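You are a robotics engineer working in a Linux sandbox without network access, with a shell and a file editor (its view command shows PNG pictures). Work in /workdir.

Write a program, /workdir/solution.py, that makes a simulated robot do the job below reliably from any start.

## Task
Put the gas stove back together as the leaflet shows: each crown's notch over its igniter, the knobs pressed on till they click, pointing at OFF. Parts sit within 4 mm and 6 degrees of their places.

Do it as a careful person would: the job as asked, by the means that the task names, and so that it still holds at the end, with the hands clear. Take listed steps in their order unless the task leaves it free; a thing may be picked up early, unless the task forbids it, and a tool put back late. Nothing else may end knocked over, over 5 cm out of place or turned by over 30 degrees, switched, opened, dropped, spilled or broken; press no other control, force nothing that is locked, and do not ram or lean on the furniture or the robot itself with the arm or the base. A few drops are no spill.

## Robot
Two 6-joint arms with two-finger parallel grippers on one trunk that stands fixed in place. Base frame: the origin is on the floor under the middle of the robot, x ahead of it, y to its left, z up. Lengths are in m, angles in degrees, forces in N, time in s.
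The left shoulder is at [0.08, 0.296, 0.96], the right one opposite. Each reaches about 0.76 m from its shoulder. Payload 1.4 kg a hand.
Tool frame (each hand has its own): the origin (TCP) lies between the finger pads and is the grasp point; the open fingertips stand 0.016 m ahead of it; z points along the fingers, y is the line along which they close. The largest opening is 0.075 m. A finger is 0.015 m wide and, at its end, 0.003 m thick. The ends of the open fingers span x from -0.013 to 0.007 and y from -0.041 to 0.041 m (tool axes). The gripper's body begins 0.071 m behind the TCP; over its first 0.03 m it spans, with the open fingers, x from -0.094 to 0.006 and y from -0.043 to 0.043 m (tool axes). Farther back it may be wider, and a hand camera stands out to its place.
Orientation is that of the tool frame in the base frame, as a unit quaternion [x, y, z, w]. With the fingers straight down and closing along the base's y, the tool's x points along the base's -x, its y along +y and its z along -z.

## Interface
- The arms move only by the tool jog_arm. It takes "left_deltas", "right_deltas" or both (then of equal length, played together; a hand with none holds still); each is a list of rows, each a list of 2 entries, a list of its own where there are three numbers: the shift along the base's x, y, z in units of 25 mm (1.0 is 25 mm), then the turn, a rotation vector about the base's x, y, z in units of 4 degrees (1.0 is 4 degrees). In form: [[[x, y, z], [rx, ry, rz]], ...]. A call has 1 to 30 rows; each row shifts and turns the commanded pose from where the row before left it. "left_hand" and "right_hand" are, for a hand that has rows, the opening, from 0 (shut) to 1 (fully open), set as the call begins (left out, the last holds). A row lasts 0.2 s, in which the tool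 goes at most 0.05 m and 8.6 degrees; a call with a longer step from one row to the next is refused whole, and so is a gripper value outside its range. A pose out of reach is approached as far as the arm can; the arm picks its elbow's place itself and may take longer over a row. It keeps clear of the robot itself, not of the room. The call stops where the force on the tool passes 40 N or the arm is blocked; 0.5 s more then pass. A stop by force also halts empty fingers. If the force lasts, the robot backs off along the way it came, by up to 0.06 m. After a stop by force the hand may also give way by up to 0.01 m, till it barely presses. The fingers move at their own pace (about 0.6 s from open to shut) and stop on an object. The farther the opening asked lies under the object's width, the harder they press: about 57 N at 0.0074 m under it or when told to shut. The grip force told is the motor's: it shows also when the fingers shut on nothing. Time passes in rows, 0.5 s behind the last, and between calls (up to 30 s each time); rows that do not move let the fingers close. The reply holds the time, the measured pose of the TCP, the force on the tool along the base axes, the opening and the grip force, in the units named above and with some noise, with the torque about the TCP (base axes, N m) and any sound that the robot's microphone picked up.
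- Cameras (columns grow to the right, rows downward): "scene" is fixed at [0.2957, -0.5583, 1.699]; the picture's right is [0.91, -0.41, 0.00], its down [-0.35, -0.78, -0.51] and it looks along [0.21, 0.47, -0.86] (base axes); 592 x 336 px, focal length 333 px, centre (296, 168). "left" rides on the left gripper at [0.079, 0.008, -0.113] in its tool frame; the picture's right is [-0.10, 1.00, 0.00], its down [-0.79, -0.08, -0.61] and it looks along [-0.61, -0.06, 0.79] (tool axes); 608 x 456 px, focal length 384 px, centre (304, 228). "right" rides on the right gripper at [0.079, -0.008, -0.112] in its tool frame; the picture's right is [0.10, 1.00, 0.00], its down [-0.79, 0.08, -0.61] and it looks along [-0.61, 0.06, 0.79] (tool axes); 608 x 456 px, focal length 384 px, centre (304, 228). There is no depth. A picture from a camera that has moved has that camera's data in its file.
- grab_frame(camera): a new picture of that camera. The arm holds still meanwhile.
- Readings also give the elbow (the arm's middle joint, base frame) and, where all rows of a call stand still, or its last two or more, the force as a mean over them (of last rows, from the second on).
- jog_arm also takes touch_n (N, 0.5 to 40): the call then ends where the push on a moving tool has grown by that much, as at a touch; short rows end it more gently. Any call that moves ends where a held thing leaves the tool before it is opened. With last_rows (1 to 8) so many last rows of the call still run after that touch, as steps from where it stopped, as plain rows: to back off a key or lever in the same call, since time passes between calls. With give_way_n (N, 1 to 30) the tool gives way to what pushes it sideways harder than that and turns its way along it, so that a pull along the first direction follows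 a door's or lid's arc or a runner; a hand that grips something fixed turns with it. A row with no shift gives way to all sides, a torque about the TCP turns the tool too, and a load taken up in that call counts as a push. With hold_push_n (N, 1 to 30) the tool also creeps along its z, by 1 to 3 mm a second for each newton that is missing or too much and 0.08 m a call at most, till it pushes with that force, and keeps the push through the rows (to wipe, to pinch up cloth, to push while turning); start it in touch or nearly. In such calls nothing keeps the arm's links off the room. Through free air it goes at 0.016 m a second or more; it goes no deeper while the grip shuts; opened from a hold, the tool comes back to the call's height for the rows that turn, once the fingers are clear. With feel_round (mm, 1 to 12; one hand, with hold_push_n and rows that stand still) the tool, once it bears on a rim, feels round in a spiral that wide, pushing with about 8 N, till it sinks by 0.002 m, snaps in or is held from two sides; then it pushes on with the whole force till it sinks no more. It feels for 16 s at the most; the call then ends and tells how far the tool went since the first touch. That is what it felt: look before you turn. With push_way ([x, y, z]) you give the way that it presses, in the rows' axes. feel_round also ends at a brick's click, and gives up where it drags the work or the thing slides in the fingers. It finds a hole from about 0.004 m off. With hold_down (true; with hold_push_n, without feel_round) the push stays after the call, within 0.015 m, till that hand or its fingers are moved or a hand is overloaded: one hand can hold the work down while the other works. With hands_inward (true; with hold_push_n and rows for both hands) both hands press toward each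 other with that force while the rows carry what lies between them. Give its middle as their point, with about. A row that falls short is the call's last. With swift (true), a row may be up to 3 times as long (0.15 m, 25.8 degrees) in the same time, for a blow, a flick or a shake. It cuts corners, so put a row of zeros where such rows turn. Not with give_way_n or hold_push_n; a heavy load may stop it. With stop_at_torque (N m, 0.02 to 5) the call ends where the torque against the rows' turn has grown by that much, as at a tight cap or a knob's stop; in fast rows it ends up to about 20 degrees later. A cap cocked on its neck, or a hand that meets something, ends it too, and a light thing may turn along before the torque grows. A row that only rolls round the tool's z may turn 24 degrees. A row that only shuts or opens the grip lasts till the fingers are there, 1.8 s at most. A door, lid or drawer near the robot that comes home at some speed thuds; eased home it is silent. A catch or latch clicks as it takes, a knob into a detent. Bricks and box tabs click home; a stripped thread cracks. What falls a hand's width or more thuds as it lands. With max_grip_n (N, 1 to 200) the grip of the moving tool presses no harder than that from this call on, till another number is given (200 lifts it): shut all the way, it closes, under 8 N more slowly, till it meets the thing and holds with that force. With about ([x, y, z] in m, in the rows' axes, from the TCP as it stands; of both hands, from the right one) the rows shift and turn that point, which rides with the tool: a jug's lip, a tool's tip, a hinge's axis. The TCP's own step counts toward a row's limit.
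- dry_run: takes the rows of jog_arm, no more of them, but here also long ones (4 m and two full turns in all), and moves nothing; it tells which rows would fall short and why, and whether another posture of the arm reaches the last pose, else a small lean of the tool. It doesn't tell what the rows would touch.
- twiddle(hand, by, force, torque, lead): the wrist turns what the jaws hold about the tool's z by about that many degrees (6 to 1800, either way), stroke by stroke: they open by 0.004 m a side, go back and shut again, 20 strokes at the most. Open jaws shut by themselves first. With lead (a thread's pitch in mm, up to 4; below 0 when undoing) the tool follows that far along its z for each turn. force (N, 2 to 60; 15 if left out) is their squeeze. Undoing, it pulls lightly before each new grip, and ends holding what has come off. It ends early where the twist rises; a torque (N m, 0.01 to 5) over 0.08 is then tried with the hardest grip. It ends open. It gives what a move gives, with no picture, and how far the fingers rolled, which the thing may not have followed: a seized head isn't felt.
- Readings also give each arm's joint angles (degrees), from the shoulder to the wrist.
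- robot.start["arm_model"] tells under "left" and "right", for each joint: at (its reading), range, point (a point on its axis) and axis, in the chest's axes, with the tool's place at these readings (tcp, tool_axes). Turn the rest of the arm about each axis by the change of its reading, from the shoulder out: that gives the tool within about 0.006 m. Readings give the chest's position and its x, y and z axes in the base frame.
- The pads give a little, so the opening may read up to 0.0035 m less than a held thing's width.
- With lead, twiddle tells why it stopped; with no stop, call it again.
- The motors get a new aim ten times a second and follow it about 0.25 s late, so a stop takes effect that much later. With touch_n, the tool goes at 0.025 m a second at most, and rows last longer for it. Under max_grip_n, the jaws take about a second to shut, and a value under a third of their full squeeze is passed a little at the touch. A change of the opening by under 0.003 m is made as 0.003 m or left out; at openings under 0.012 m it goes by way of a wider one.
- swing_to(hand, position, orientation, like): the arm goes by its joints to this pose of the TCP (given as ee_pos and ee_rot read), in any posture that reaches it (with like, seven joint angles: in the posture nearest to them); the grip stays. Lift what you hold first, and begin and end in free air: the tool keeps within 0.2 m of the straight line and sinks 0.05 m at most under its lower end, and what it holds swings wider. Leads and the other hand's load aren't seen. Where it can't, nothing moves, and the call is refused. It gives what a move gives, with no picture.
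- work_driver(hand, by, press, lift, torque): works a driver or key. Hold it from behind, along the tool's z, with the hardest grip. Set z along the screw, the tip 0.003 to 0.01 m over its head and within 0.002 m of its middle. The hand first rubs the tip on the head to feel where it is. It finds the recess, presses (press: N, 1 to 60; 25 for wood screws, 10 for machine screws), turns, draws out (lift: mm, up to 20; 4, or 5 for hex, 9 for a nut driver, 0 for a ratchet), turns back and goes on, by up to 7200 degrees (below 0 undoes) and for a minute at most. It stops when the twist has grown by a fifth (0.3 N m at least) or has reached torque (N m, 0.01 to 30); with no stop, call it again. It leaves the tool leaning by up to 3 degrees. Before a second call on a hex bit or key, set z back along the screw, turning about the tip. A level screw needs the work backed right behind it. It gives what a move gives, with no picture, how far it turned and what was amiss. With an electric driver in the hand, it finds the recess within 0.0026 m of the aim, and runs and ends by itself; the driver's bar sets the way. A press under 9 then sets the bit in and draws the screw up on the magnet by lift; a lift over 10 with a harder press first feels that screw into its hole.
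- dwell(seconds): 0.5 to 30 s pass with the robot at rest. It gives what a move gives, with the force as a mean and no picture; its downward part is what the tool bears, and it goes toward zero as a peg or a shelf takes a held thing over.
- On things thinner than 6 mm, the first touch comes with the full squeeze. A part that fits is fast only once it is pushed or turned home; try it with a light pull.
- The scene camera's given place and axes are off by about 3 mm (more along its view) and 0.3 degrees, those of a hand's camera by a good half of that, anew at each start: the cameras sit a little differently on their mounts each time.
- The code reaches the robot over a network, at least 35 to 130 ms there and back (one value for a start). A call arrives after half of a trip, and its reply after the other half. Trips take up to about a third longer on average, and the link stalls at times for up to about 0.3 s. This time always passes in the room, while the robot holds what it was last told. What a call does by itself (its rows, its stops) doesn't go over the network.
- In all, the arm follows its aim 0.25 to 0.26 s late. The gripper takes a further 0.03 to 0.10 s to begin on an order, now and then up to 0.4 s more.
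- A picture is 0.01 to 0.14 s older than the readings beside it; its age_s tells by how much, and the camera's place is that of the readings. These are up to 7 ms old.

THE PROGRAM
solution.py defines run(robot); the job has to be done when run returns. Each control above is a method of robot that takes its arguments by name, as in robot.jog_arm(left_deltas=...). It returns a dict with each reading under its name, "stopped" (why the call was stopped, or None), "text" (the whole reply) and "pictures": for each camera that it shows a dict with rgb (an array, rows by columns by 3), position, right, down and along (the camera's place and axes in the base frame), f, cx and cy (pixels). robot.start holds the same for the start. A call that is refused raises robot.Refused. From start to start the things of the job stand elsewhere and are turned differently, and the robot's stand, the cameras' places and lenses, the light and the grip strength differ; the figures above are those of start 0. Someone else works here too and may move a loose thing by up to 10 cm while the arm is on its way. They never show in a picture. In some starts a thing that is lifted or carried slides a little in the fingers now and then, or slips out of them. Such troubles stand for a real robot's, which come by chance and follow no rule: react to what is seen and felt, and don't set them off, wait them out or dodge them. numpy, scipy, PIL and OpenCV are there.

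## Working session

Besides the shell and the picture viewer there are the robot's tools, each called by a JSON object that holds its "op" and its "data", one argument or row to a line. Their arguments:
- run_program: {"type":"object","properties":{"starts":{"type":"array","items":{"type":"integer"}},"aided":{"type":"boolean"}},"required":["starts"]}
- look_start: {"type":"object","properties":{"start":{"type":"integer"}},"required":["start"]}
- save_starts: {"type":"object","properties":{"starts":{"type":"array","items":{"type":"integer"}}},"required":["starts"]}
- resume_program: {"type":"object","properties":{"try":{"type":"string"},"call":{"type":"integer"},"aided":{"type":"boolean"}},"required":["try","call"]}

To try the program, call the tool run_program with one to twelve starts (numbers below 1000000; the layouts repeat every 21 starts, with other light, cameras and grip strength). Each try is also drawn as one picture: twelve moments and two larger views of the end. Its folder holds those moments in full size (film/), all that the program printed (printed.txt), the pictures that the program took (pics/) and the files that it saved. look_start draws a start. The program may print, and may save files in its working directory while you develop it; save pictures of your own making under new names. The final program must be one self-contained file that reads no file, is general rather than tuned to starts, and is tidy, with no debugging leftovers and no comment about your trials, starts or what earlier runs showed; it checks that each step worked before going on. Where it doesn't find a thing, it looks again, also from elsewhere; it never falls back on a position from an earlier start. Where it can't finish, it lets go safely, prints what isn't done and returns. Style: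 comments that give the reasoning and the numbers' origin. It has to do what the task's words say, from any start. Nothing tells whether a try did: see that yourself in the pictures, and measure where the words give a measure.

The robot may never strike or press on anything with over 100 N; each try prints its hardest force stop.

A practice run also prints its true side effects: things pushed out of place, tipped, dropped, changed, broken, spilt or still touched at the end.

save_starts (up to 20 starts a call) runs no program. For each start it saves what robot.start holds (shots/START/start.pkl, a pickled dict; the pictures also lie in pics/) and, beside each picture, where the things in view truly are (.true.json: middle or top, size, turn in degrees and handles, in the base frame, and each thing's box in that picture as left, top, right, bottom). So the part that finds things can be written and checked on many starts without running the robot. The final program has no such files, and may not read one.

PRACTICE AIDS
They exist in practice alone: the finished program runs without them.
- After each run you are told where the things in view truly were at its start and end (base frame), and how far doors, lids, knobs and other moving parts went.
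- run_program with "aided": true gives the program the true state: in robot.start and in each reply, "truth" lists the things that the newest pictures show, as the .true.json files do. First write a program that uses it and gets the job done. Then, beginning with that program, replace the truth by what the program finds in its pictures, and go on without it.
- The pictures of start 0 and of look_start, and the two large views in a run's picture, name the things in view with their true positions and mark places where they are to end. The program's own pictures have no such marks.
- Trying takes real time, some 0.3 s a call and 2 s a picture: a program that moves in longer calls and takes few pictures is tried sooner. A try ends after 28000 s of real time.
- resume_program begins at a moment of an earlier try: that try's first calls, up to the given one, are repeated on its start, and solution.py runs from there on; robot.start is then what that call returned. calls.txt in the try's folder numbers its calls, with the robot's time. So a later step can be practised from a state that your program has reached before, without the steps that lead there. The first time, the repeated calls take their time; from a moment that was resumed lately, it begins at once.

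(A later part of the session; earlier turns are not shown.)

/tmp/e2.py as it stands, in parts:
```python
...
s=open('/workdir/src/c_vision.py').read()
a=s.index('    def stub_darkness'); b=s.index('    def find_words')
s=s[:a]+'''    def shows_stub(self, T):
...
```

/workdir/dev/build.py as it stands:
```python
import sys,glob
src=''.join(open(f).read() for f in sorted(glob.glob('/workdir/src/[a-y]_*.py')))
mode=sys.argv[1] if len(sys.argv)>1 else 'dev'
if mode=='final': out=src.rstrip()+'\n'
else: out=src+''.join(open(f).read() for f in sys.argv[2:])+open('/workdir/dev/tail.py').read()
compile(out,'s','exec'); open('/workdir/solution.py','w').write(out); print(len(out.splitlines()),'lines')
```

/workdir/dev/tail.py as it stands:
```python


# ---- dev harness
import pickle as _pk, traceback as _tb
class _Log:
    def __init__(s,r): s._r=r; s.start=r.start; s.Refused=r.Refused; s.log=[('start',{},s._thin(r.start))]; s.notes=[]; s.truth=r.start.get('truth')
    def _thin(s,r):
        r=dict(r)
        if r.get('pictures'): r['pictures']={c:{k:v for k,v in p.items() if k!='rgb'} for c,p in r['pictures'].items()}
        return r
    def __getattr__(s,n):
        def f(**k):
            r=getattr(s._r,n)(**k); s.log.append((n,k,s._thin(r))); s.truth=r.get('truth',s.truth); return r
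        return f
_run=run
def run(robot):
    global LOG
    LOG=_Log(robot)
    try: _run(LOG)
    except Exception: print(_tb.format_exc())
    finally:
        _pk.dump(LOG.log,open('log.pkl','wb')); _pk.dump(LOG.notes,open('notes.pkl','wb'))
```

```bash
cd /workdir; grep -n "mount\|DROP\|FLIP\|fallen\|GAVE\|stub\|TIP\|   as\|put back\|heard\|pick \|set down" runs/028_start12/trace.txt | awk -F'[][]' '$2>=600' | cut -c1-220 | head -120
```

```text
340:[646] == mount pan support 1
341:[649] pick left lean 35 (662.4 237.8 745.8 | 0.0 0.0 31.4) clarity 0.00 cost 19 askew 0 q [-12.  63.  54.  36. -23. -38.]
349:[665] set down (370.6 -25.0 745.8 | -0.0 -0.0 -90.8)
353:[683] pick right lean 30 (373.5 -26.0 745.8 | 0.0 0.0 -1.2) clarity 0.00 cost 6 askew 0 q [ 32.  29. 113.  20. -25. -53.]
385:[738] == mount knob 0
386:[741] pick left lean 25 (344.7 143.0 745.8 | -0.0 -0.0 -102.5) clarity 2.67 cost 5 askew -0 q [-31.  20. 136.   0.  -8. -17.]
395:[758]   DROP knob 6 22 (359.9 130.3 791.8 | -0.2 0.2 -100.5)
396:[760]   heard thud F [ 0.5 -0.5  1.9]
397:[760] put back False
399:[768]   fallen fit 0.44 0.90 clar 0.08  (497.8 18.1 797.8 | 12.4 18.6 46.2)
400:[770]   fallen fit 0.26 1.00 clar 0.02  (290.4 132.5 739.1 | 9.9 -2.7 -6.9)
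401:[772]   fallen fit 0.16 1.00 clar 0.01  (478.7 103.6 750.3 | 1.2 45.5 -129.9)
402:[774]   fallen fit 0.56 0.69 clar 0.12  (490.7 85.4 758.6 | -36.2 -8.9 86.2)
403:[776]   fallen fit 0.03 0.78 clar 0.01  (425.5 138.5 763.8 | 25.9 -15.0 6.3)
404:[776] fallen knob (375.7 115.1 802.2 | 0.0 0.3 -98.8) -> None
405:[776]    as upright truth [([676, -554, 11], 2.0, 'tilt', 0), ([421, -248, 751], 164.0, 'tilt', 0), ([526, 303, 751], -16.0, 'tilt', 0)]
406:[778] pick left lean 25 (525.9 298.5 745.8 | 0.0 0.0 -16.7) clarity 2.71 cost 6 askew -0 q [ -4.  51.  79.  44. -24. -76.]
427:[822]   heard snap F [-4.  1. 20.]
435:[831] == mount knob 2
436:[834] pick right lean 0 (415.4 -253.8 745.8 | 0.0 0.0 164.6) clarity 2.80 cost 8 askew 0 q [  1.  32. 115.  33.   0. 106.]
445:[852]   DROP knob 24 46 (384.9 -260.5 816.6 | -0.4 -0.5 -138.0)
446:[854] put back False
448:[860]   fallen fit 0.90 1.00 clar 2.05  (374.7 -262.4 743.8 | 0.3 1.3 -100.9)
449:[862]   fallen fit 0.83 1.00 clar 2.39  (376.4 -260.8 741.0 | -1.2 0.5 -101.4)
450:[862] fallen knob (394.9 -261.5 820.2 | -0.2 -0.4 -130.2) -> (374.7 -262.4 745.8 | -0.0 -0.0 -100.9)
451:[862]    as upright truth [([676, -554, 11], 2.0, 'tilt', 0), ([381, -256, 751], -102.0, 'tilt', 0), ([501, 16, 812], -91.0, 'tilt', 0)]
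452:[862] pick right lean 10 (374.7 -262.4 745.8 | -0.0 -0.0 -100.9) clarity 2.05 cost 4 askew 0 q [  6.  27. 122.  22.   3.  17.]
473:[906]   heard snap F [-1.7  0.2 21.7]
481:[915] == mount knob 1
482:[926]   fallen fit 0.23 1.00 clar 0.03  (490.8 89.5 738.3 | 14.4 -1.9 84.2)
483:[928]   fallen fit 0.31 1.00 clar 0.00  (292.2 136.4 755.2 | 16.4 33.4 164.4)
484:[930]   fallen fit 0.36 0.77 clar 0.10  (472.9 69.9 751.0 | -16.2 20.5 31.1)
485:[932]   fallen fit 0.47 0.68 clar 0.05  (489.3 85.1 758.6 | -31.0 9.7 98.0)
486:[934]   fallen fit 0.22 1.00 clar 0.00  (495.1 95.2 755.7 | -11.2 -5.1 -133.5)
487:[934] fallen knob (375.7 115.1 802.2 | 0.0 0.3 -98.8) -> None
488:[934]    as upright truth [([676, -554, 11], 2.0, 'tilt', 0), ([499, -254, 812], -91.0, 'tilt', 0), ([501, 16, 812], -91.0, 'tilt', 0)]
489:[965]   fallen fit 0.66 1.00 clar 0.00 over 126 (225.9 -47.1 746.9 | -0.2 -0.8 90.0)
491:[967]   fallen fit 0.31 1.00 clar 0.01  (183.4 -88.1 773.4 | -21.8 9.1 -129.8)
492:[969]   fallen fit 0.46 0.96 clar 0.04  (178.3 -111.0 742.0 | 80.2 -36.7 -153.5)
493:[971]   fallen fit 0.20 0.88 clar 0.07  (253.2 -192.8 799.2 | -1.3 23.5 -167.4)
494:[971] fallen knob (272.0 -193.0 745.8 | -0.0 -0.0 -92.0) -> None
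495:[971]    as upright truth [([676, -554, 11], 2.0, 'tilt', 0), ([499, -254, 812], -91.0, 'tilt', 0)]
498:[975]   fallen fit 0.38 0.80 clar 0.00  (150.6 -81.1 854.6 | -5.2 -15.1 -0.7)
499:[975] fallen knob (184.4 -77.6 745.8 | 0.0 0.0 -88.8) -> None
500:[975]    as upright truth [([676, -554, 11], 2.0, 'tilt', 0), ([499, -254, 812], -91.0, 'tilt', 0)]
501:[978] fallen knob (767.5 -800.7 745.8 | -0.0 -0.0 -95.9) -> None
502:[978]    as upright truth [([676, -554, 11], 2.0, 'tilt', 0), ([499, -254, 812], -91.0, 'tilt', 0)]
503:[984]   fallen fit 0.55 1.00 clar 0.26  (581.9 -820.9 850.8 | -2.7 9.9 23.9)
504:[986]   fallen fit 0.52 1.00 clar 0.11  (693.5 -865.7 821.0 | 18.7 6.3 -129.1)
505:[988]   fallen fit 0.57 1.00 clar 0.13  (670.2 -853.7 808.8 | 7.8 -1.3 38.3)
506:[988] fallen knob (578.3 -801.0 745.8 | -0.0 -0.0 -90.6) -> None
507:[988]    as upright truth [([676, -554, 11], 2.0, 'tilt', 0), ([499, -254, 812], -91.0, 'tilt', 0)]
508:[1022]   fallen fit 0.33 1.00 clar 0.05  (279.7 -32.2 746.1 | -32.9 13.3 128.6)
509:[1024]   fallen fit 0.81 1.00 clar 0.00 over 95 (290.9 -42.2 737.6 | 9.0 3.3 -4.9)
510:[1026]   fallen fit 0.33 0.82 clar 0.04  (277.5 -162.5 749.4 | -86.9 10.9 -145.4)
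511:[1028]   fallen fit 0.34 1.00 clar 0.00  (235.9 -70.8 753.1 | -9.3 -14.4 -122.9)
512:[1030]   fallen fit 0.35 0.74 clar 0.13  (197.7 -41.5 753.0 | 12.9 -0.2 -79.9)
513:[1030] fallen knob (298.2 -153.1 745.8 | 0.0 0.0 -0.8) -> None
514:[1030]    as upright truth [([676, -554, 11], 2.0, 'tilt', 0), ([499, -254, 812], -91.0, 'tilt', 0)]
515:[1038]   fallen fit 0.64 1.00 clar 0.00 over 95 (268.8 119.6 745.0 | -4.6 4.9 159.7)
516:[1043]   fallen fit 0.43 1.00 clar 0.00  (206.2 149.0 770.3 | -18.7 7.2 -33.0)
517:[1045]   fallen fit 0.26 1.00 clar 0.04  (272.5 26.3 756.7 | -44.8 7.3 -146.8)
518:[1047]   fallen fit 0.63 1.00 clar 0.00 over 95 (169.7 110.6 745.9 | -6.1 2.0 147.0)
519:[1049]   fallen fit 0.44 1.00 clar 0.06  (232.7 -83.3 738.6 | -0.2 -20.4 22.5)
520:[1049] fallen knob (244.9 51.9 745.8 | 0.0 0.0 122.5) -> None
521:[1049]    as upright truth [([676, -554, 11], 2.0, 'tilt', 0), ([499, -254, 812], -91.0, 'tilt', 0), ([501, 16, 812], -91.0, 'tilt', 0)]
522:[1054]   fallen fit 0.62 1.00 clar 0.13  (821.6 -319.3 807.7 | -3.2 5.0 -29.5)
523:[1056]   fallen fit 0.61 1.00 clar 0.15  (821.4 -322.2 808.3 | 13.6 14.2 104.4)
524:[1056] fallen knob (845.7 -353.1 745.8 | 0.0 0.0 81.3) -> None
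525:[1056]    as upright truth [([676, -554, 11], 2.0, 'tilt', 0), ([499, -254, 812], -91.0, 'tilt', 0), ([501, 16, 812], -91.0, 'tilt', 0)]
526:[1080]   fallen fit 0.58 1.00 clar 0.01  (890.4 -326.6 804.7 | 14.1 3.1 175.4)
527:[1080] fallen knob (913.6 -372.6 745.8 | 0.0 0.0 -47.2) -> None
528:[1080]    as upright truth [([676, -554, 11], 2.0, 'tilt', 0), ([499, -254, 812], -91.0, 'tilt', 0)]
529:[1086]   fallen fit 0.56 1.00 clar 0.41  (541.8 -844.2 836.3 | 17.5 -7.6 16.4)
530:[1088]   fallen fit 0.61 1.00 clar 0.22  (549.2 -887.0 803.1 | 13.7 40.1 -133.5)
531:[1090]   fallen fit 0.55 1.00 clar 0.20  (581.7 -816.8 812.7 | 6.5 8.5 -7.9)
532:[1090] fallen knob (561.4 -836.0 745.8 | 0.0 0.0 35.9) -> None
533:[1090]    as upright truth [([676, -554, 11], 2.0, 'tilt', 0), ([499, -254, 812], -91.0, 'tilt', 0)]
534:[1096]   fallen fit 0.59 1.00 clar 0.81  (576.6 -897.5 838.8 | -21.1 -13.4 -141.0)
535:[1098]   fallen fit 0.56 1.00 clar 0.01  (537.1 -916.1 767.6 | 34.0 -19.1 57.0)
536:[1100]   fallen fit 0.39 1.00 clar 0.04  (535.4 -922.3 764.3 | 30.6 14.1 -40.5)
537:[1100] fallen knob (572.0 -878.8 745.8 | 0.0 0.0 -65.2) -> None
538:[1100]    as upright truth [([676, -554, 11], 2.0, 'tilt', 0), ([499, -254, 812], -91.0, 'tilt', 0)]
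539:[1100] !! GAVE UP no knob was found
```

View /workdir/runs/028_start12/film.png

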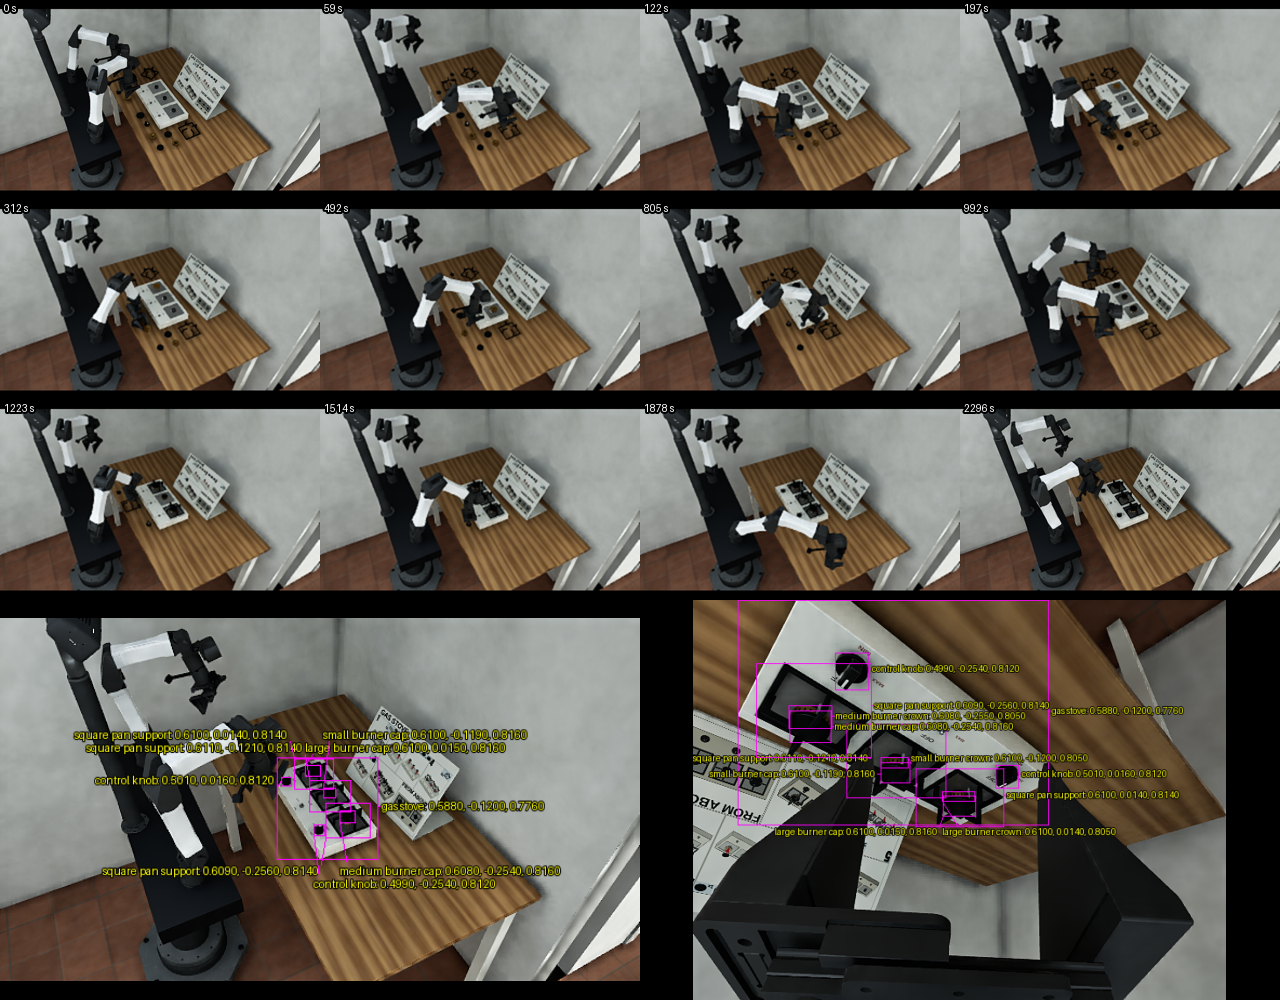

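```bash
cd /workdir; python3 dev/build.py final; awk 'length>120 {print FILENAME": "FNR": "length}' solution.py; python3 - <<'EOF'
import ast,re,collections
src=open('/workdir/solution.py').read(); t=ast.parse(src)
used=collections.Counter(); defined=set()
for n in ast.walk(t):
    if isinstance(n,ast.Name):
        (used.update([n.id]) if isinstance(n.ctx,ast.Load) else defined.add(n.id))
    elif isinstance(n,ast.Attribute):
        (used.update([n.attr]) if isinstance(n.ctx,ast.Load) else defined.add(n.attr))
    elif isinstance(n,(ast.FunctionDef,ast.ClassDef)): defined.add(n.name)
    elif isinstance(n,ast.alias): defined.add(n.asname or n.name)
    elif isinstance(n,ast.arg): defined.add(n.arg)
print('unused',sorted(d for d in defined if not used[d]))
import builtins
names={n.id for n in ast.walk(t) if isinstance(n,ast.Name) and isinstance(n.ctx,ast.Load)}
print('undefined',sorted(n for n in names if n not in defined and not hasattr(builtins,n)))
# per-function unused locals
for f in ast.walk(t):
    if isinstance(f,ast.FunctionDef):
        st={n.id for n in ast.walk(f) if isinstance(n,ast.Name) and isinstance(n.ctx,ast.Store)}|{a.arg for a in f.args.args}
        ld={n.id for n in ast.walk(f) if isinstance(n,ast.Name) and isinstance(n.ctx,ast.Load)}
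        u=st-ld-{'_','self'}
        if u: print(f.name,u)
EOF
grep -n -i "trial\|start [0-9]\|earlier run\|debug\|todo\|truth\|open(" solution.py; sed -n '/^class Overturned/,/^class Stove/p' solution.py; sed -n '/def find_fallen/,/def plan(self/p' solution.py; cat dev/ends/026.txt | cut -c1-300; cat dev/judge.py
```

```text
1811 lines
unused ['_', '__init__', 'run']
undefined ['reason']
class Overturned:
    """A part that has fallen on its back or its side; the origin lies under the middle of its disc.

    It is taken across that disc, tipped back about the fingers' line and let topple upright.
    """
    period = 360

    def __init__(self, kind, tilt, spin=0):
        self.proper, self.name, self.weight = kind, kind.name, kind.weight
        turned = turn(Y, -tilt) @ turn(Z, spin) @ shift(z=-kind.bodies[0][3:].mean())
        points = apply(turned, hull_of(kind))
        middle = -points[:, Z].min()
        self.own_pose = shift(z=middle) @ turned
        self.radius, self.height = norm(points[:, :2], axis=1).max(), np.ptp(points[:, Z])
        self.bodies = [np.array((0, 0, self.radius, 0, self.height))]
        self.width, self.tip = 2 * kind.radius, (0, max(middle / 3, middle - 5 * MM))
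        self.mark = apply(self.own_pose, kind.mark - [0, 0, kind.height - kind.under]) if kind in CROWNS else None
        # A knob on its side has to be tipped the right way round, which is from the first of its headings.
        self.ways = [0, 180] if kind is KNOB else Crown.ways
        # A disc on edge topples upright from under 80 degrees, a knob from under 69. Tipped by
        # 110 degrees from the flattest grip, the hand's body hangs 55 mm lower than the part's middle.
        tipping, height = (80, 25 * MM) if kind is KNOB else (110, 68 * MM)
        self.tipped = shift(z=height) @ turn(Y, tipping) @ shift(z=-middle)

    def edges(self, eye):
        kind, eye = self.proper, apply(inv(self.own_pose), eye)
        edges = silhouette(kind.bodies, eye, 3 * MM, 0 if kind in CROWNS else 1.2 * MM, contrast=0)
        if kind in CAPS:  # black on black shows too little for its stub, but it is darker than what it lies on
            edges[:, 6] = edges[:, Z] > 9.5 * MM
        else:
            x, y, r, z = kind.bodies[0][:4]
            rims = np.vstack([ring(x, y, r, z, 40, 0), ring(0, 0, kind.hole, 0, 16, 0)])
            edges = np.vstack([edges, rims[~hidden(rims[:, :3] - [0, 0, 0.2 * MM], eye, kind.bodies)]])
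        # Samples that crowd on a rim seen edge on would let any straight line pass for the part.
        seen = np.cross(edges[:, :3], unit(eye))
        edges = edges[~np.tril(norm(seen[:, None] - seen, axis=2) < 1.6 * MM, -1).any(1)]
        return np.c_[apply(self.own_pose, edges[:, :3]), edges[:, 3:6] @ self.own_pose[:3, :3].T, edges[:, 6]]


def hull_of(kind):
    return np.vstack([corners(s) for s in kind.bodies])


def proper(kind):
    return kind.proper if isinstance(kind, Overturned) else kind


def overturned(kind):
    return [shape for shape in OVERTURNED if shape.proper is kind]


# The leaflet puts the burners large, small, medium from the left.
CROWNS = [Crown("large", 58), Crown("small", 44), Crown("medium", 51)]
CAPS = [Cap("large", 57.3), Cap("small", 43.3), Cap("medium", 50.3)]
SUPPORT, KNOB = Support(), Knob()
KINDS = CROWNS + CAPS + [SUPPORT, KNOB]
# A knob comes to rest on its skirt's rim and the end or the side of its ridge.
OVERTURNED = [Overturned(kind, 180) for kind in CROWNS + CAPS] + [Overturned(KNOB, 95, 90), Overturned(KNOB, 126)]


class Stove:
    def find_fallen(self, part):
        """Looks for a part under where it was last, be it aslant, overturned or on the stove; returns it or None.

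        Seen face on, a tilt and its mirror image look alike, so two views have to agree.
        Farther off than 0.16 m the views are too flat to be trusted; that is left to a survey.
        """
        kind, sightings = proper(part.kind), []
        places = [level(*part.T[:2, 3], z, yaw_of(part.T)) for z in (self.table, self.stove[Z, 3])]
        point = np.mean(places, 0)[:3, 3]
        part.kind, part.merit, part.clarity = kind, 0, 0
        for aside, farther in ((0, 0), (40, 0), (-40, 0), (20, 0.08), (-20, 0.08)):
            view = self.look_at(point, 0.19 + kind.radius + farther, aside)
            if view is None:
                continue
            # Others of its kind would be taken for it, and a black cap swallows a support's outline.
            view.cover_parts(other for other in self.loose + list(self.seated.values())
                             if other is not part and other.merit and (other.kind is kind or kind in (SUPPORT, KNOB)))
            near = [T for T in Overhead(view, self.table).candidates(kind, 8) if part.apart(Part(kind, T)) < 0.16]
            fit = fit_any_way_up(view, kind, self.stove, places + near[:4], [part] + sightings)
            T = view.camera @ fit.T
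            if fit.share < 0.55 or part.apart(Part(kind, T)) > 0.16:
                continue
            sightings.append(Part(fit.kind, T, fit.share, fit.clarity))
            point = max(sightings, key=lambda s: s.merit).T[:3, 3]
            agreeing = [s for s in sightings if s.kind is fit.kind
                        and norm(s.T[:3, 3] - T[:3, 3]) < 8 * MM and tilt_of(inv(T) @ s.T) < 10]
            if len(agreeing) > 1:
                best = max(agreeing, key=lambda s: s.merit + min(s.clarity, 0.4))
                part.kind, part.merit, part.clarity = best.kind, best.merit / 2, best.clarity
                # On the table it lies either level or fully aslant, and never lower than the top.
                flat = tilt_of(best.T) < 0.6 * kind.aslant and best.T[Z, 3] < self.table + 10 * MM
                sunk = max(0, self.table - apply(best.T, hull_of(best.kind))[:, Z].min())
                part.T = upright(best.T, self.table) if flat else shift(z=sunk) @ best.T
                self.loose = [other for other in self.loose if other is not part] + [part]
                return part
        return None

    def plan(self, part, goal):
31: 665 -59 -86 | Lcrown 677 78 805 -86; Lcap 677 80 816 0; sup 686 -59 814 94; Scrown 686 -57 805 -86; Scap 686 -56 816 0; sup 676 77 814 4; Mcrown 697 -191 805 -86; Mcap 696 -192 816 0; sup 696 -192 814 94; knob 567 69 812 -86; knob 586 -200 812 -86; knob 577 -66 812 -86
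32: 613 -13 -91 | Lcrown 636 122 805 -90; Lcap 637 123 816 0; sup 634 -12 814 -91; Scrown 635 -15 805 -92; Scap 634 -15 816 0; sup 636 121 814 -91; Mcrown 633 -147 805 -91; Mcap 632 -147 816 0; sup 632 -150 814 89; knob 525 -12 812 -90; knob 523 -147 812 -91; knob 527 123 812 -91
33: 588 -120 -90 | Lcrown 610 14 805 -90; Lcap 610 14 816 0; sup 609 -121 814 90; Scrown 610 -119 805 -90; Scap 609 -119 816 0; sup 610 16 814 -90; Mcrown 609 -255 805 -90; Mcap 608 -254 816 0; sup 609 -256 814 0; knob 501 16 812 -91; knob 499 -254 812 -90; knob 500 -119 812 -90
34: 604 -17 -95 | Lcrown 636 117 805 -94; Lcap 635 117 816 0; sup 635 115 814 -95; Scrown 625 -20 805 -94; Scap 626 -21 816 0; sup 625 -19 814 -5; Mcrown 614 -153 805 -95; Mcap 613 -154 816 0; sup 614 -153 814 175; knob 526 125 812 -95; knob 515 -9 812 -94; knob 504 -144 812 -95
35: 598 -95 -96 | Lcrown 632 37 805 -96; Lcap 633 38 816 0; sup 632 37 814 -95; Scrown 619 -98 805 -96; Scap 618 -97 816 0; sup 619 -98 814 -96; Mcrown 606 -231 805 -96; Mcap 606 -232 816 0; sup 607 -232 814 -5; knob 510 -87 812 -96; knob 497 -221 812 -96; knob 523 47 812 -96
"""Measures the end poses told after a run against the task's limits. Lines: start: x y yaw | kind x y z yaw ; ..."""
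import sys,numpy as np
COL={'L':-135,'S':0,'M':135}
Zs={'crown':805,'cap':816,'sup':814,'knob':812}
for line in open(sys.argv[1]):
    if not line.strip(): continue
    name,rest=line.split(':'); head,rest=rest.split('|'); sx,sy,syaw=map(float,head.split())
    c,s=np.cos(np.radians(syaw)),np.sin(np.radians(syaw)); worst=[0,0,0]; used=set()
    for item in rest.split(';'):
        k,x,y,z,yaw=item.split(); x,y,z,yaw=map(float,(x,y,z,yaw))
        u,v=c*(x-sx)+s*(y-sy),-s*(x-sx)+c*(y-sy)
        kind=k.lstrip('LSM'); col=COL[k[0]] if k[0] in COL else min(COL.values(),key=lambda a:abs(a-u)); used.add((kind,col))
        d=np.hypot(u-col,v-(-88.2 if kind=='knob' else 21.7)); per={'sup':90}.get(kind,360)
        a=0 if kind=='cap' else abs((yaw-syaw+per/2)%per-per/2)
        worst=np.maximum(worst,[d,abs(z-Zs[kind]),a])
    print(name,'seats filled',len(used),'worst: %.1f mm sideways, %.0f mm height, %.0f deg'%tuple(worst),'OK' if len(used)==12 and np.hypot(*worst[:2])<4 and worst[2]<6 else 'FAIL')
```

```bash
cd /workdir; cp solution.py dev/final_3.py; rm -rf dev/src_final3; cp -r src dev/src_final3; tail -5 solution.py
```

```text
        missing = [f"{kinds[column].name} ({place})"
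                   for kinds in steps for column, place in enumerate(("left", "middle", "right"))
                   if (kinds[column], column) not in job.seated]
        print(f"Stopped: {reason}. Not put on: {', '.join(missing)}.")
    job.withdraw()
```

{"op": "run_program", "data": {
  "starts": [36,37,38,39,40]
}}

```text
start 36: the program ran to its end; ended at 1520 s after 851 calls; force stops 0; side effects: none; picture: runs/029_start36/film.png
truly, at the start (base frame, m): gas stove middle [0.618, -0.025, 0.776], turned -92.0 degrees; large burner crown middle [0.434, 0.107, 0.751], turned -76.0 degrees; large burner cap middle [0.414, -0.097, 0.746], turned 54.0 degrees; square pan support middle [0.707, 0.328, 0.762], turned -156.0 degrees; small burner crown middle [0.444, -0.433, 0.751], turned 106.0 degrees; small burner cap middle [0.371, -0.369, 0.746], turned 69.0 degrees; square pan support middle [0.45, 0.324, 0.762], turned -3.0 degrees; medium burner crown middle [0.526, -0.304, 0.751], turned 113.0 degrees; medium burner cap middle [0.386, -0.282, 0.746], turned 11.0 degrees; square pan support middle [0.679, -0.359, 0.762], turned 73.0 degrees; control knob middle [0.399, 0.212, 0.751], turned -42.0 degrees; control knob middle [0.396, -0.199, 0.751], turned -117.0 degrees; control knob middle [0.573, 0.359, 0.751], turned 67.0 degrees
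truly, at the end (base frame, m): gas stove middle [0.618, -0.025, 0.776], turned -92.0 degrees; large burner crown middle [0.645, 0.111, 0.805], turned -93.0 degrees; large burner cap middle [0.646, 0.112, 0.816], turned 114.0 degrees; square pan support middle [0.639, -0.026, 0.814], turned 88.0 degrees; small burner crown middle [0.639, -0.026, 0.805], turned -94.0 degrees; small burner cap middle [0.638, -0.025, 0.816], turned 65.0 degrees; square pan support middle [0.643, 0.11, 0.814], turned -2.0 degrees; medium burner crown middle [0.634, -0.16, 0.805], turned -92.0 degrees; medium burner cap middle [0.633, -0.16, 0.816], turned 0.0 degrees; square pan support middle [0.634, -0.161, 0.814], turned 88.0 degrees; control knob middle [0.534, 0.114, 0.812], turned -92.0 degrees; control knob middle [0.524, -0.156, 0.812], turned -92.0 degrees; control knob middle [0.529, -0.021, 0.812], turned -92.0 degrees
The stove is put together.

start 37: the program ran to its end; ended at 1306 s after 699 calls; force stops 0; side effects: none; picture: runs/029_start37/film.png
truly, at the start (base frame, m): gas stove middle [0.618, 0.0, 0.776], turned -89.0 degrees; large burner crown middle [0.441, 0.058, 0.751], turned 11.0 degrees; large burner cap middle [0.356, 0.283, 0.746], turned -40.0 degrees; square pan support middle [0.606, 0.299, 0.762], turned -86.0 degrees; small burner crown middle [0.514, -0.362, 0.751], turned -48.0 degrees; small burner cap middle [0.489, -0.445, 0.746], turned -73.0 degrees; square pan support middle [0.471, 0.296, 0.762], turned -90.0 degrees; medium burner crown middle [0.504, -0.284, 0.751], turned -9.0 degrees; medium burner cap middle [0.371, -0.083, 0.746], turned -109.0 degrees; square pan support middle [0.688, -0.424,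 0.762], turned -47.0 degrees; control knob middle [0.399, 0.187, 0.751], turned -65.0 degrees; control knob middle [0.403, -0.273, 0.751], turned 163.0 degrees; control knob middle [0.374, 0.413, 0.751], turned -86.0 degrees
truly, at the end (base frame, m): gas stove middle [0.618, 0.0, 0.776], turned -89.0 degrees; large burner crown middle [0.637, 0.137, 0.805], turned -89.0 degrees; large burner cap middle [0.636, 0.138, 0.816], turned -21.0 degrees; square pan support middle [0.637, 0.135, 0.814], turned -89.0 degrees; small burner crown middle [0.639, 0.0, 0.805], turned -88.0 degrees; small burner cap middle [0.639, 0.001, 0.816], turned -30.0 degrees; square pan support middle [0.639, 0.002, 0.814], turned -89.0 degrees; medium burner crown middle [0.642, -0.134, 0.805], turned -89.0 degrees; medium burner cap middle [0.643, -0.135, 0.816], turned -138.0 degrees; square pan support middle [0.642, -0.134, 0.814], turned 1.0 degrees; control knob middle [0.53, -0.002, 0.812], turned -89.0 degrees; control knob middle [0.533, -0.137, 0.812], turned -88.0 degrees; control knob middle [0.527, 0.133, 0.812], turned -89.0 degrees
The small cap is not where it was.
The stove is put together.

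start 38: the program ran to its end; ended at 1311 s after 742 calls; force stops 0; side effects: none; picture: runs/029_start38/film.png
truly, at the start (base frame, m): gas stove middle [0.575, -0.066, 0.776], turned -92.0 degrees; large burner crown middle [0.303, 0.056, 0.751], turned 96.0 degrees; large burner cap middle [0.343, -0.1, 0.746], turned -176.0 degrees; square pan support middle [0.572, 0.295, 0.762], turned -87.0 degrees; small burner crown middle [0.425, -0.452, 0.751], turned -141.0 degrees; small burner cap middle [0.352, -0.329, 0.746], turned 98.0 degrees; square pan support middle [0.42, 0.239, 0.762], turned -82.0 degrees; medium burner crown middle [0.547, -0.336, 0.751], turned 15.0 degrees; medium burner cap middle [0.386, -0.191, 0.746], turned -26.0 degrees; square pan support middle [0.661, -0.372, 0.762], turned -105.0 degrees; control knob middle [0.31, 0.204, 0.751], turned 60.0 degrees; control knob middle [0.345, -0.4, 0.751], turned -167.0 degrees; control knob middle [0.494, 0.4, 0.751], turned 19.0 degrees
truly, at the end (base frame, m): gas stove middle [0.575, -0.066, 0.776], turned -92.0 degrees; large burner crown middle [0.602, 0.07, 0.805], turned -92.0 degrees; large burner cap middle [0.601, 0.07, 0.816], turned 153.0 degrees; square pan support middle [0.601, 0.068, 0.814], turned -92.0 degrees; small burner crown middle [0.596, -0.066, 0.805], turned -93.0 degrees; small burner cap middle [0.596, -0.066, 0.816], turned 154.0 degrees; square pan support middle [0.596, -0.065, 0.814], turned -92.0 degrees; medium burner crown middle [0.591, -0.202, 0.805], turned -92.0 degrees; medium burner cap middle [0.591, -0.203, 0.816], turned -41.0 degrees; square pan support middle [0.591, -0.201, 0.814], turned -92.0 degrees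; control knob middle [0.486, -0.062, 0.812], turned -92.0 degrees; control knob middle [0.481, -0.197, 0.812], turned -91.0 degrees; control knob middle [0.491, 0.072, 0.812], turned -92.0 degrees
The knob is not where it was.
The stove is put together.

start 39: the program ran to its end; ended at 427 s after 208 calls; force stops 0; side effects: none; picture: runs/029_start39/film.png
truly, at the start (base frame, m): gas stove middle [0.57, -0.047, 0.776], turned -92.0 degrees; large burner crown middle [0.358, 0.022, 0.751], turned -54.0 degrees; large burner cap middle [0.342, -0.079, 0.746], turned -113.0 degrees; square pan support middle [0.634, 0.363, 0.762], turned -18.0 degrees; small burner crown middle [0.424, -0.378, 0.751], turned 0.0 degrees; small burner cap middle [0.477, -0.316, 0.746], turned -96.0 degrees; square pan support middle [0.463, 0.307, 0.762], turned 131.0 degrees; medium burner crown middle [0.326, -0.274, 0.751], turned 6.0 degrees; medium burner cap middle [0.391, -0.176, 0.746], turned -110.0 degrees; square pan support middle [0.641, -0.383, 0.762], turned -152.0 degrees; control knob middle [0.339, 0.102, 0.751], turned -2.0 degrees; control knob middle [0.274, -0.159, 0.751], turned 138.0 degrees; control knob middle [0.316, 0.195, 0.751], turned 149.0 degrees
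truly, at the end (base frame, m): gas stove middle [0.57, -0.047, 0.776], turned -92.0 degrees; large burner crown middle [0.308, 0.039, 0.751], turned -53.0 degrees; large burner cap middle [0.342, -0.079, 0.746], turned -113.0 degrees; square pan support middle [0.634, 0.363, 0.762], turned -18.0 degrees; small burner crown middle [0.424, -0.378, 0.751], turned 0.0 degrees; small burner cap middle [0.477, -0.316, 0.746], turned -96.0 degrees; square pan support middle [0.463, 0.307, 0.762], turned 131.0 degrees; medium burner crown middle [0.326, -0.274, 0.751], turned 6.0 degrees; medium burner cap middle [0.391, -0.176, 0.746], turned -110.0 degrees; square pan support middle [0.641, -0.383, 0.762], turned -152.0 degrees; control knob middle [0.339, 0.102, 0.751], turned -2.0 degrees; control knob middle [0.274, -0.159, 0.751], turned 138.0 degrees; control knob middle [0.316, 0.195, 0.751], turned 149.0 degrees
The large crown could not be reached.
The large crown could not be reached.
The large crown could not be reached.
The large crown could not be reached.
The large crown could not be reached.
The large crown could not be reached.
The large crown could not be reached.
The large crown could not be reached.
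The large crown could not be reached.
The large crown could not be reached.
Stopped: the large crown could not be put in place. Not put on: large crown (left), small crown (middle), medium crown (right), large cap (left), small cap (middle), medium cap (right), pan support (left), pan support (middle), pan support (right), knob (left), knob (middle), knob (right).

start 40: the program ran to its end; ended at 1303 s after 737 calls; force stops 0; side effects: none; picture: runs/029_start40/film.png
truly, at the start (base frame, m): gas stove middle [0.61, -0.031, 0.776], turned -84.0 degrees; large burner crown middle [0.372, 0.082, 0.751], turned -55.0 degrees; large burner cap middle [0.387, -0.129, 0.746], turned 123.0 degrees; square pan support middle [0.538, 0.323, 0.762], turned -100.0 degrees; small burner crown middle [0.449, -0.419, 0.751], turned -142.0 degrees; small burner cap middle [0.53, -0.459, 0.746], turned 64.0 degrees; square pan support middle [0.391, 0.259, 0.762], turned -177.0 degrees; medium burner crown middle [0.546, -0.32, 0.751], turned -73.0 degrees; medium burner cap middle [0.374, -0.365, 0.746], turned 177.0 degrees; square pan support middle [0.693, -0.35, 0.762], turned -105.0 degrees; control knob middle [0.418, 0.159, 0.751], turned -163.0 degrees; control knob middle [0.422, -0.296, 0.751], turned 172.0 degrees; control knob middle [0.446, 0.48, 0.751], turned -26.0 degrees
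truly, at the end (base frame, m): gas stove middle [0.61, -0.031, 0.776], turned -84.0 degrees; large burner crown middle [0.618, 0.107, 0.805], turned -84.0 degrees; large burner cap middle [0.618, 0.108, 0.816], turned -159.0 degrees; square pan support middle [0.617, 0.107, 0.814], turned -84.0 degrees; small burner crown middle [0.631, -0.029, 0.805], turned -85.0 degrees; small burner cap middle [0.631, -0.029, 0.816], turned 111.0 degrees; square pan support middle [0.631, -0.03, 0.814], turned 96.0 degrees; medium burner crown middle [0.645, -0.162, 0.805], turned -84.0 degrees; medium burner cap middle [0.644, -0.161, 0.816], turned -123.0 degrees; square pan support middle [0.644, -0.163, 0.814], turned -84.0 degrees; control knob middle [0.522, -0.04, 0.812], turned -85.0 degrees; control knob middle [0.535, -0.174, 0.812], turned -84.0 degrees; control knob middle [0.508, 0.095, 0.812], turned -84.0 degrees
The stove is put together.
```

```bash
cd /workdir; ls runs/029_start39 runs/029_start39/pics | head -120; sed -n 40,110p runs/029_start39/calls.txt | cut -c1-260
```

```text
runs/029_start39:
calls.txt
film
film.png
pics
printed.txt
solution.py

runs/029_start39/pics:
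000_left.json
000_left.png
000_right.json
000_right.png
000_scene.json
000_scene.png
004_right.json
004_right.png
007_right.json
007_right.png
009_right.json
009_right.png
012_right.json
012_right.png
015_right.json
015_right.png
017_right.json
017_right.png
020_right.json
020_right.png
023_right.json
023_right.png
025_right.json
025_right.png
028_right.json
028_right.png
030_right.json
030_right.png
033_right.json
033_right.png
038_left.json
038_left.png
040_left.json
040_left.png
043_left.json
043_left.png
045_left.json
045_left.png
048_left.json
048_left.png
050_left.json
050_left.png
053_left.json
053_left.png
055_left.json
055_left.png
058_left.json
058_left.png
060_left.json
060_left.png
063_left.json
063_left.png
065_left.json
065_left.png
067_left.json
067_left.png
074_left.json
074_left.png
076_left.json
076_left.png
079_left.json
079_left.png
081_left.json
081_left.png
085_left.json
085_left.png
092_left.json
092_left.png
094_left.json
094_left.png
097_left.json
097_left.png
099_left.json
099_left.png
101_left.json
101_left.png
108_left.json
108_left.png
111_left.json
111_left.png
113_left.json
113_left.png
116_left.json
116_left.png
119_left.json
119_left.png
126_left.json
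126_left.png
128_left.json
128_left.png
130_left.json
130_left.png
133_left.json
133_left.png
135_left.json
135_left.png
142_left.json
142_left.png
144_left.json
144_left.png
146_left.json
146_left.png
149_left.json
149_left.png
151_left.json
151_left.png
153_left.json
153_left.png
156_left.json
156_left.png
158_left.json
40 99.0 s grab_frame
41 103.7 s jog_arm
42 103.7 s grab_frame
43 107.9 s jog_arm
44 108.0 s grab_frame
45 111.9 s jog_arm
46 111.9 s grab_frame
47 118.0 s jog_arm
48 118.1 s grab_frame
49 123.3 s jog_arm
50 123.3 s grab_frame
51 124.2 s jog_arm
52 124.2 s grab_frame
53 125.0 s jog_arm
54 126.4 s jog_arm
55 128.4 s jog_arm
56 131.9 s jog_arm
57 132.0 s grab_frame
58 135.4 s jog_arm
59 135.5 s grab_frame
60 140.1 s jog_arm
61 140.2 s grab_frame
62 145.8 s jog_arm
63 145.8 s grab_frame
64 147.9 s jog_arm
65 149.2 s jog_arm
66 149.2 s grab_frame
67 151.3 s jog_arm
68 152.8 s jog_arm
69 154.2 s jog_arm
70 156.1 s jog_arm
71 159.5 s jog_arm
72 159.6 s grab_frame
73 163.0 s jog_arm
74 163.1 s grab_frame
75 167.5 s jog_arm
76 167.5 s grab_frame
77 173.2 s jog_arm
78 173.2 s grab_frame
79 174.7 s jog_arm
80 174.7 s grab_frame
81 176.8 s jog_arm
82 178.3 s jog_arm
83 179.7 s jog_arm
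84 181.6 s jog_arm
85 185.2 s jog_arm
86 185.3 s grab_frame
87 188.7 s jog_arm
88 188.8 s grab_frame
89 193.2 s jog_arm
90 193.2 s grab_frame
91 198.9 s jog_arm
92 199.0 s grab_frame
93 201.0 s jog_arm
94 202.4 s jog_arm
95 202.4 s grab_frame
96 204.4 s jog_arm
97 205.2 s jog_arm
98 206.5 s jog_arm
99 208.5 s jog_arm
100 212.1 s jog_arm
101 212.2 s grab_frame
102 215.6 s jog_arm
103 215.6 s grab_frame
104 220.2 s jog_arm
105 220.3 s grab_frame
106 225.9 s jog_arm
107 226.0 s grab_frame
108 227.6 s jog_arm
109 227.7 s grab_frame
110 229.7 s jog_arm
```

View /workdir/runs/029_start39/film.png

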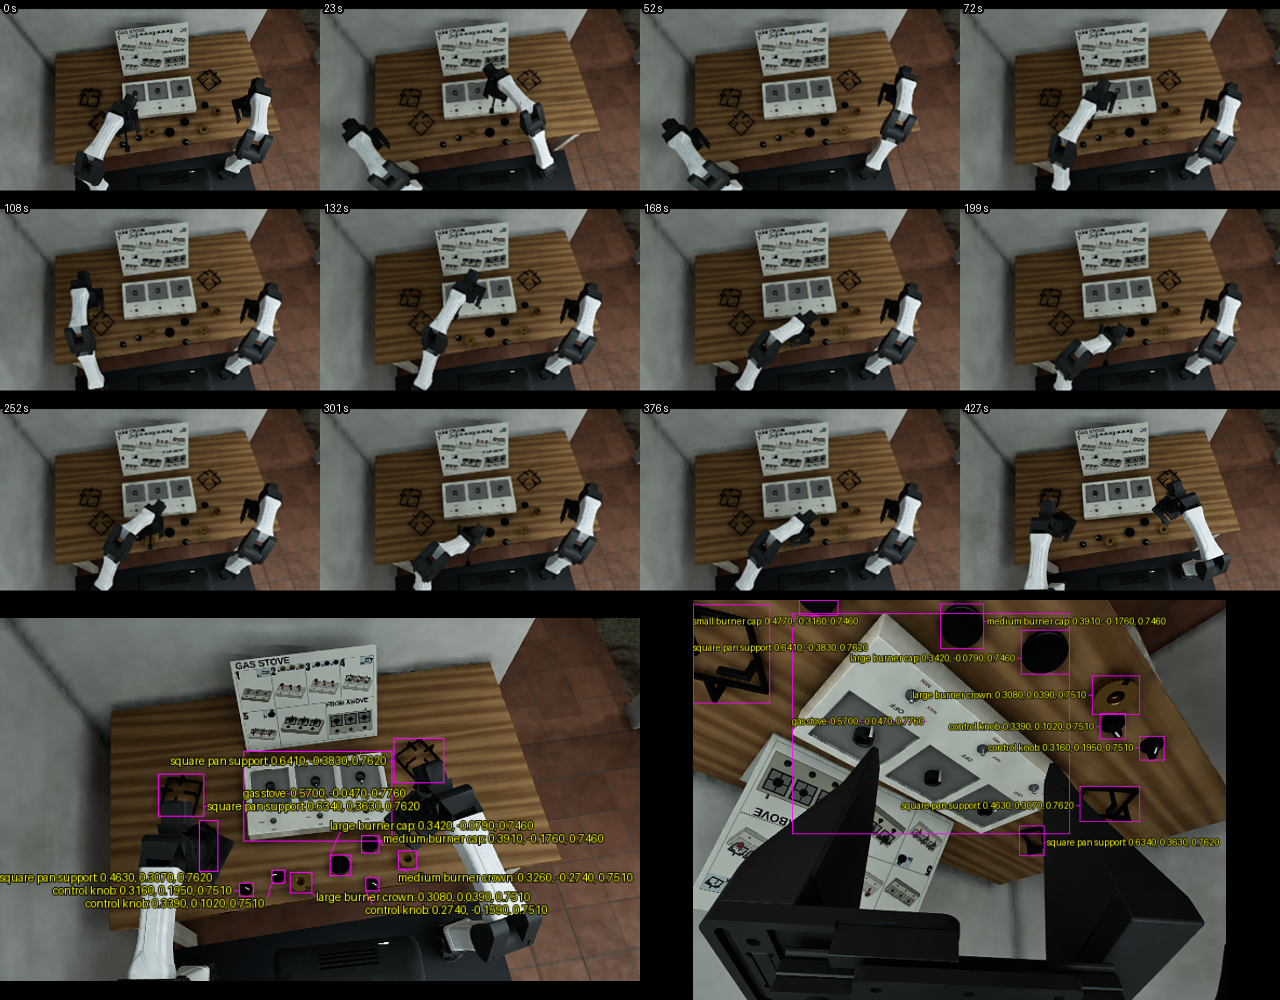

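```bash
cd /workdir; python3 dev/build.py dev dev/trace.py; python3 - <<'EOF'
import cv2,numpy as np
fs=['063_left','065_left','067_left','081_left','085_left','099_left']
ims=[cv2.resize(cv2.imread(f'/workdir/runs/029_start39/pics/{f}.png'),None,fx=.7,fy=.7) for f in fs]
for im,f in zip(ims,fs): cv2.putText(im,f,(4,16),0,.55,(0,255,0),2)
cv2.imwrite('/workdir/dev/s.png',np.vstack([np.hstack(ims[:3]),np.hstack(ims[3:])]))
EOF
```

```text
1894 lines
```

View /workdir/dev/s.png

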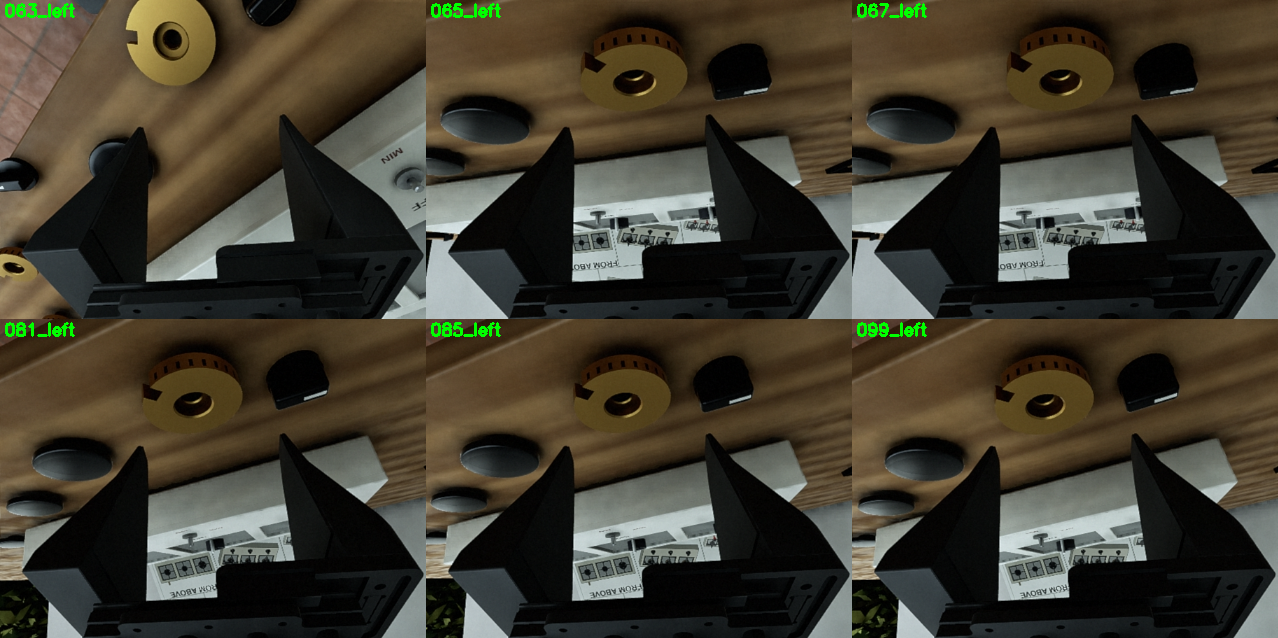

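{"op": "run_program", "data": {
  "starts": [39],
  "aided": true
}}

```text
start 39: the program ran to its end; ended at 1281 s after 743 calls; force stops 0; side effects: none; picture: runs/030_start39/film.png
truly, at the start (base frame, m): gas stove middle [0.57, -0.047, 0.776], turned -92.0 degrees; large burner crown middle [0.358, 0.022, 0.751], turned -54.0 degrees; large burner cap middle [0.342, -0.079, 0.746], turned -113.0 degrees; square pan support middle [0.634, 0.363, 0.762], turned -18.0 degrees; small burner crown middle [0.424, -0.378, 0.751], turned 0.0 degrees; small burner cap middle [0.477, -0.316, 0.746], turned -96.0 degrees; square pan support middle [0.463, 0.307, 0.762], turned 131.0 degrees; medium burner crown middle [0.326, -0.274, 0.751], turned 6.0 degrees; medium burner cap middle [0.391, -0.176, 0.746], turned -110.0 degrees; square pan support middle [0.641, -0.383, 0.762], turned -152.0 degrees; control knob middle [0.339, 0.102, 0.751], turned -2.0 degrees; control knob middle [0.274, -0.159, 0.751], turned 138.0 degrees; control knob middle [0.316, 0.195, 0.751], turned 149.0 degrees
truly, at the end (base frame, m): gas stove middle [0.57, -0.047, 0.776], turned -92.0 degrees; large burner crown middle [0.596, 0.088, 0.805], turned -92.0 degrees; large burner cap middle [0.597, 0.089, 0.816], turned -31.0 degrees; square pan support middle [0.591, -0.047, 0.814], turned -2.0 degrees; small burner crown middle [0.592, -0.048, 0.805], turned -92.0 degrees; small burner cap middle [0.591, -0.048, 0.816], turned -79.0 degrees; square pan support middle [0.596, 0.087, 0.814], turned 88.0 degrees; medium burner crown middle [0.586, -0.182, 0.805], turned -92.0 degrees; medium burner cap middle [0.586, -0.183, 0.816], turned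 -126.0 degrees; square pan support middle [0.586, -0.184, 0.814], turned 178.0 degrees; control knob middle [0.476, -0.178, 0.812], turned -92.0 degrees; control knob middle [0.482, -0.043, 0.812], turned -93.0 degrees; control knob middle [0.487, 0.092, 0.812], turned -92.0 degrees
The medium crown slipped out.
The small crown slipped out.
The stove is put together.
```

```bash
cd /workdir; cat > solution.py <<'EOF'
def run(robot):
    s = robot.start
    print(s.get("text"))
    print([k for k in s])
    r = robot.dry_run(left_deltas=[[[0, 0, -0.4], [0, 0, 0]]] * 4)
    print(r.get("text"))
    r = robot.jog_arm(left_deltas=[[[0, 0, -0.2], [0, 0, 0]]] * 2 + [[[0, 0, 0], [0, 0, 0]]] * 2)
    print(r.get("text"))
EOF
```

```text
(no output)
```

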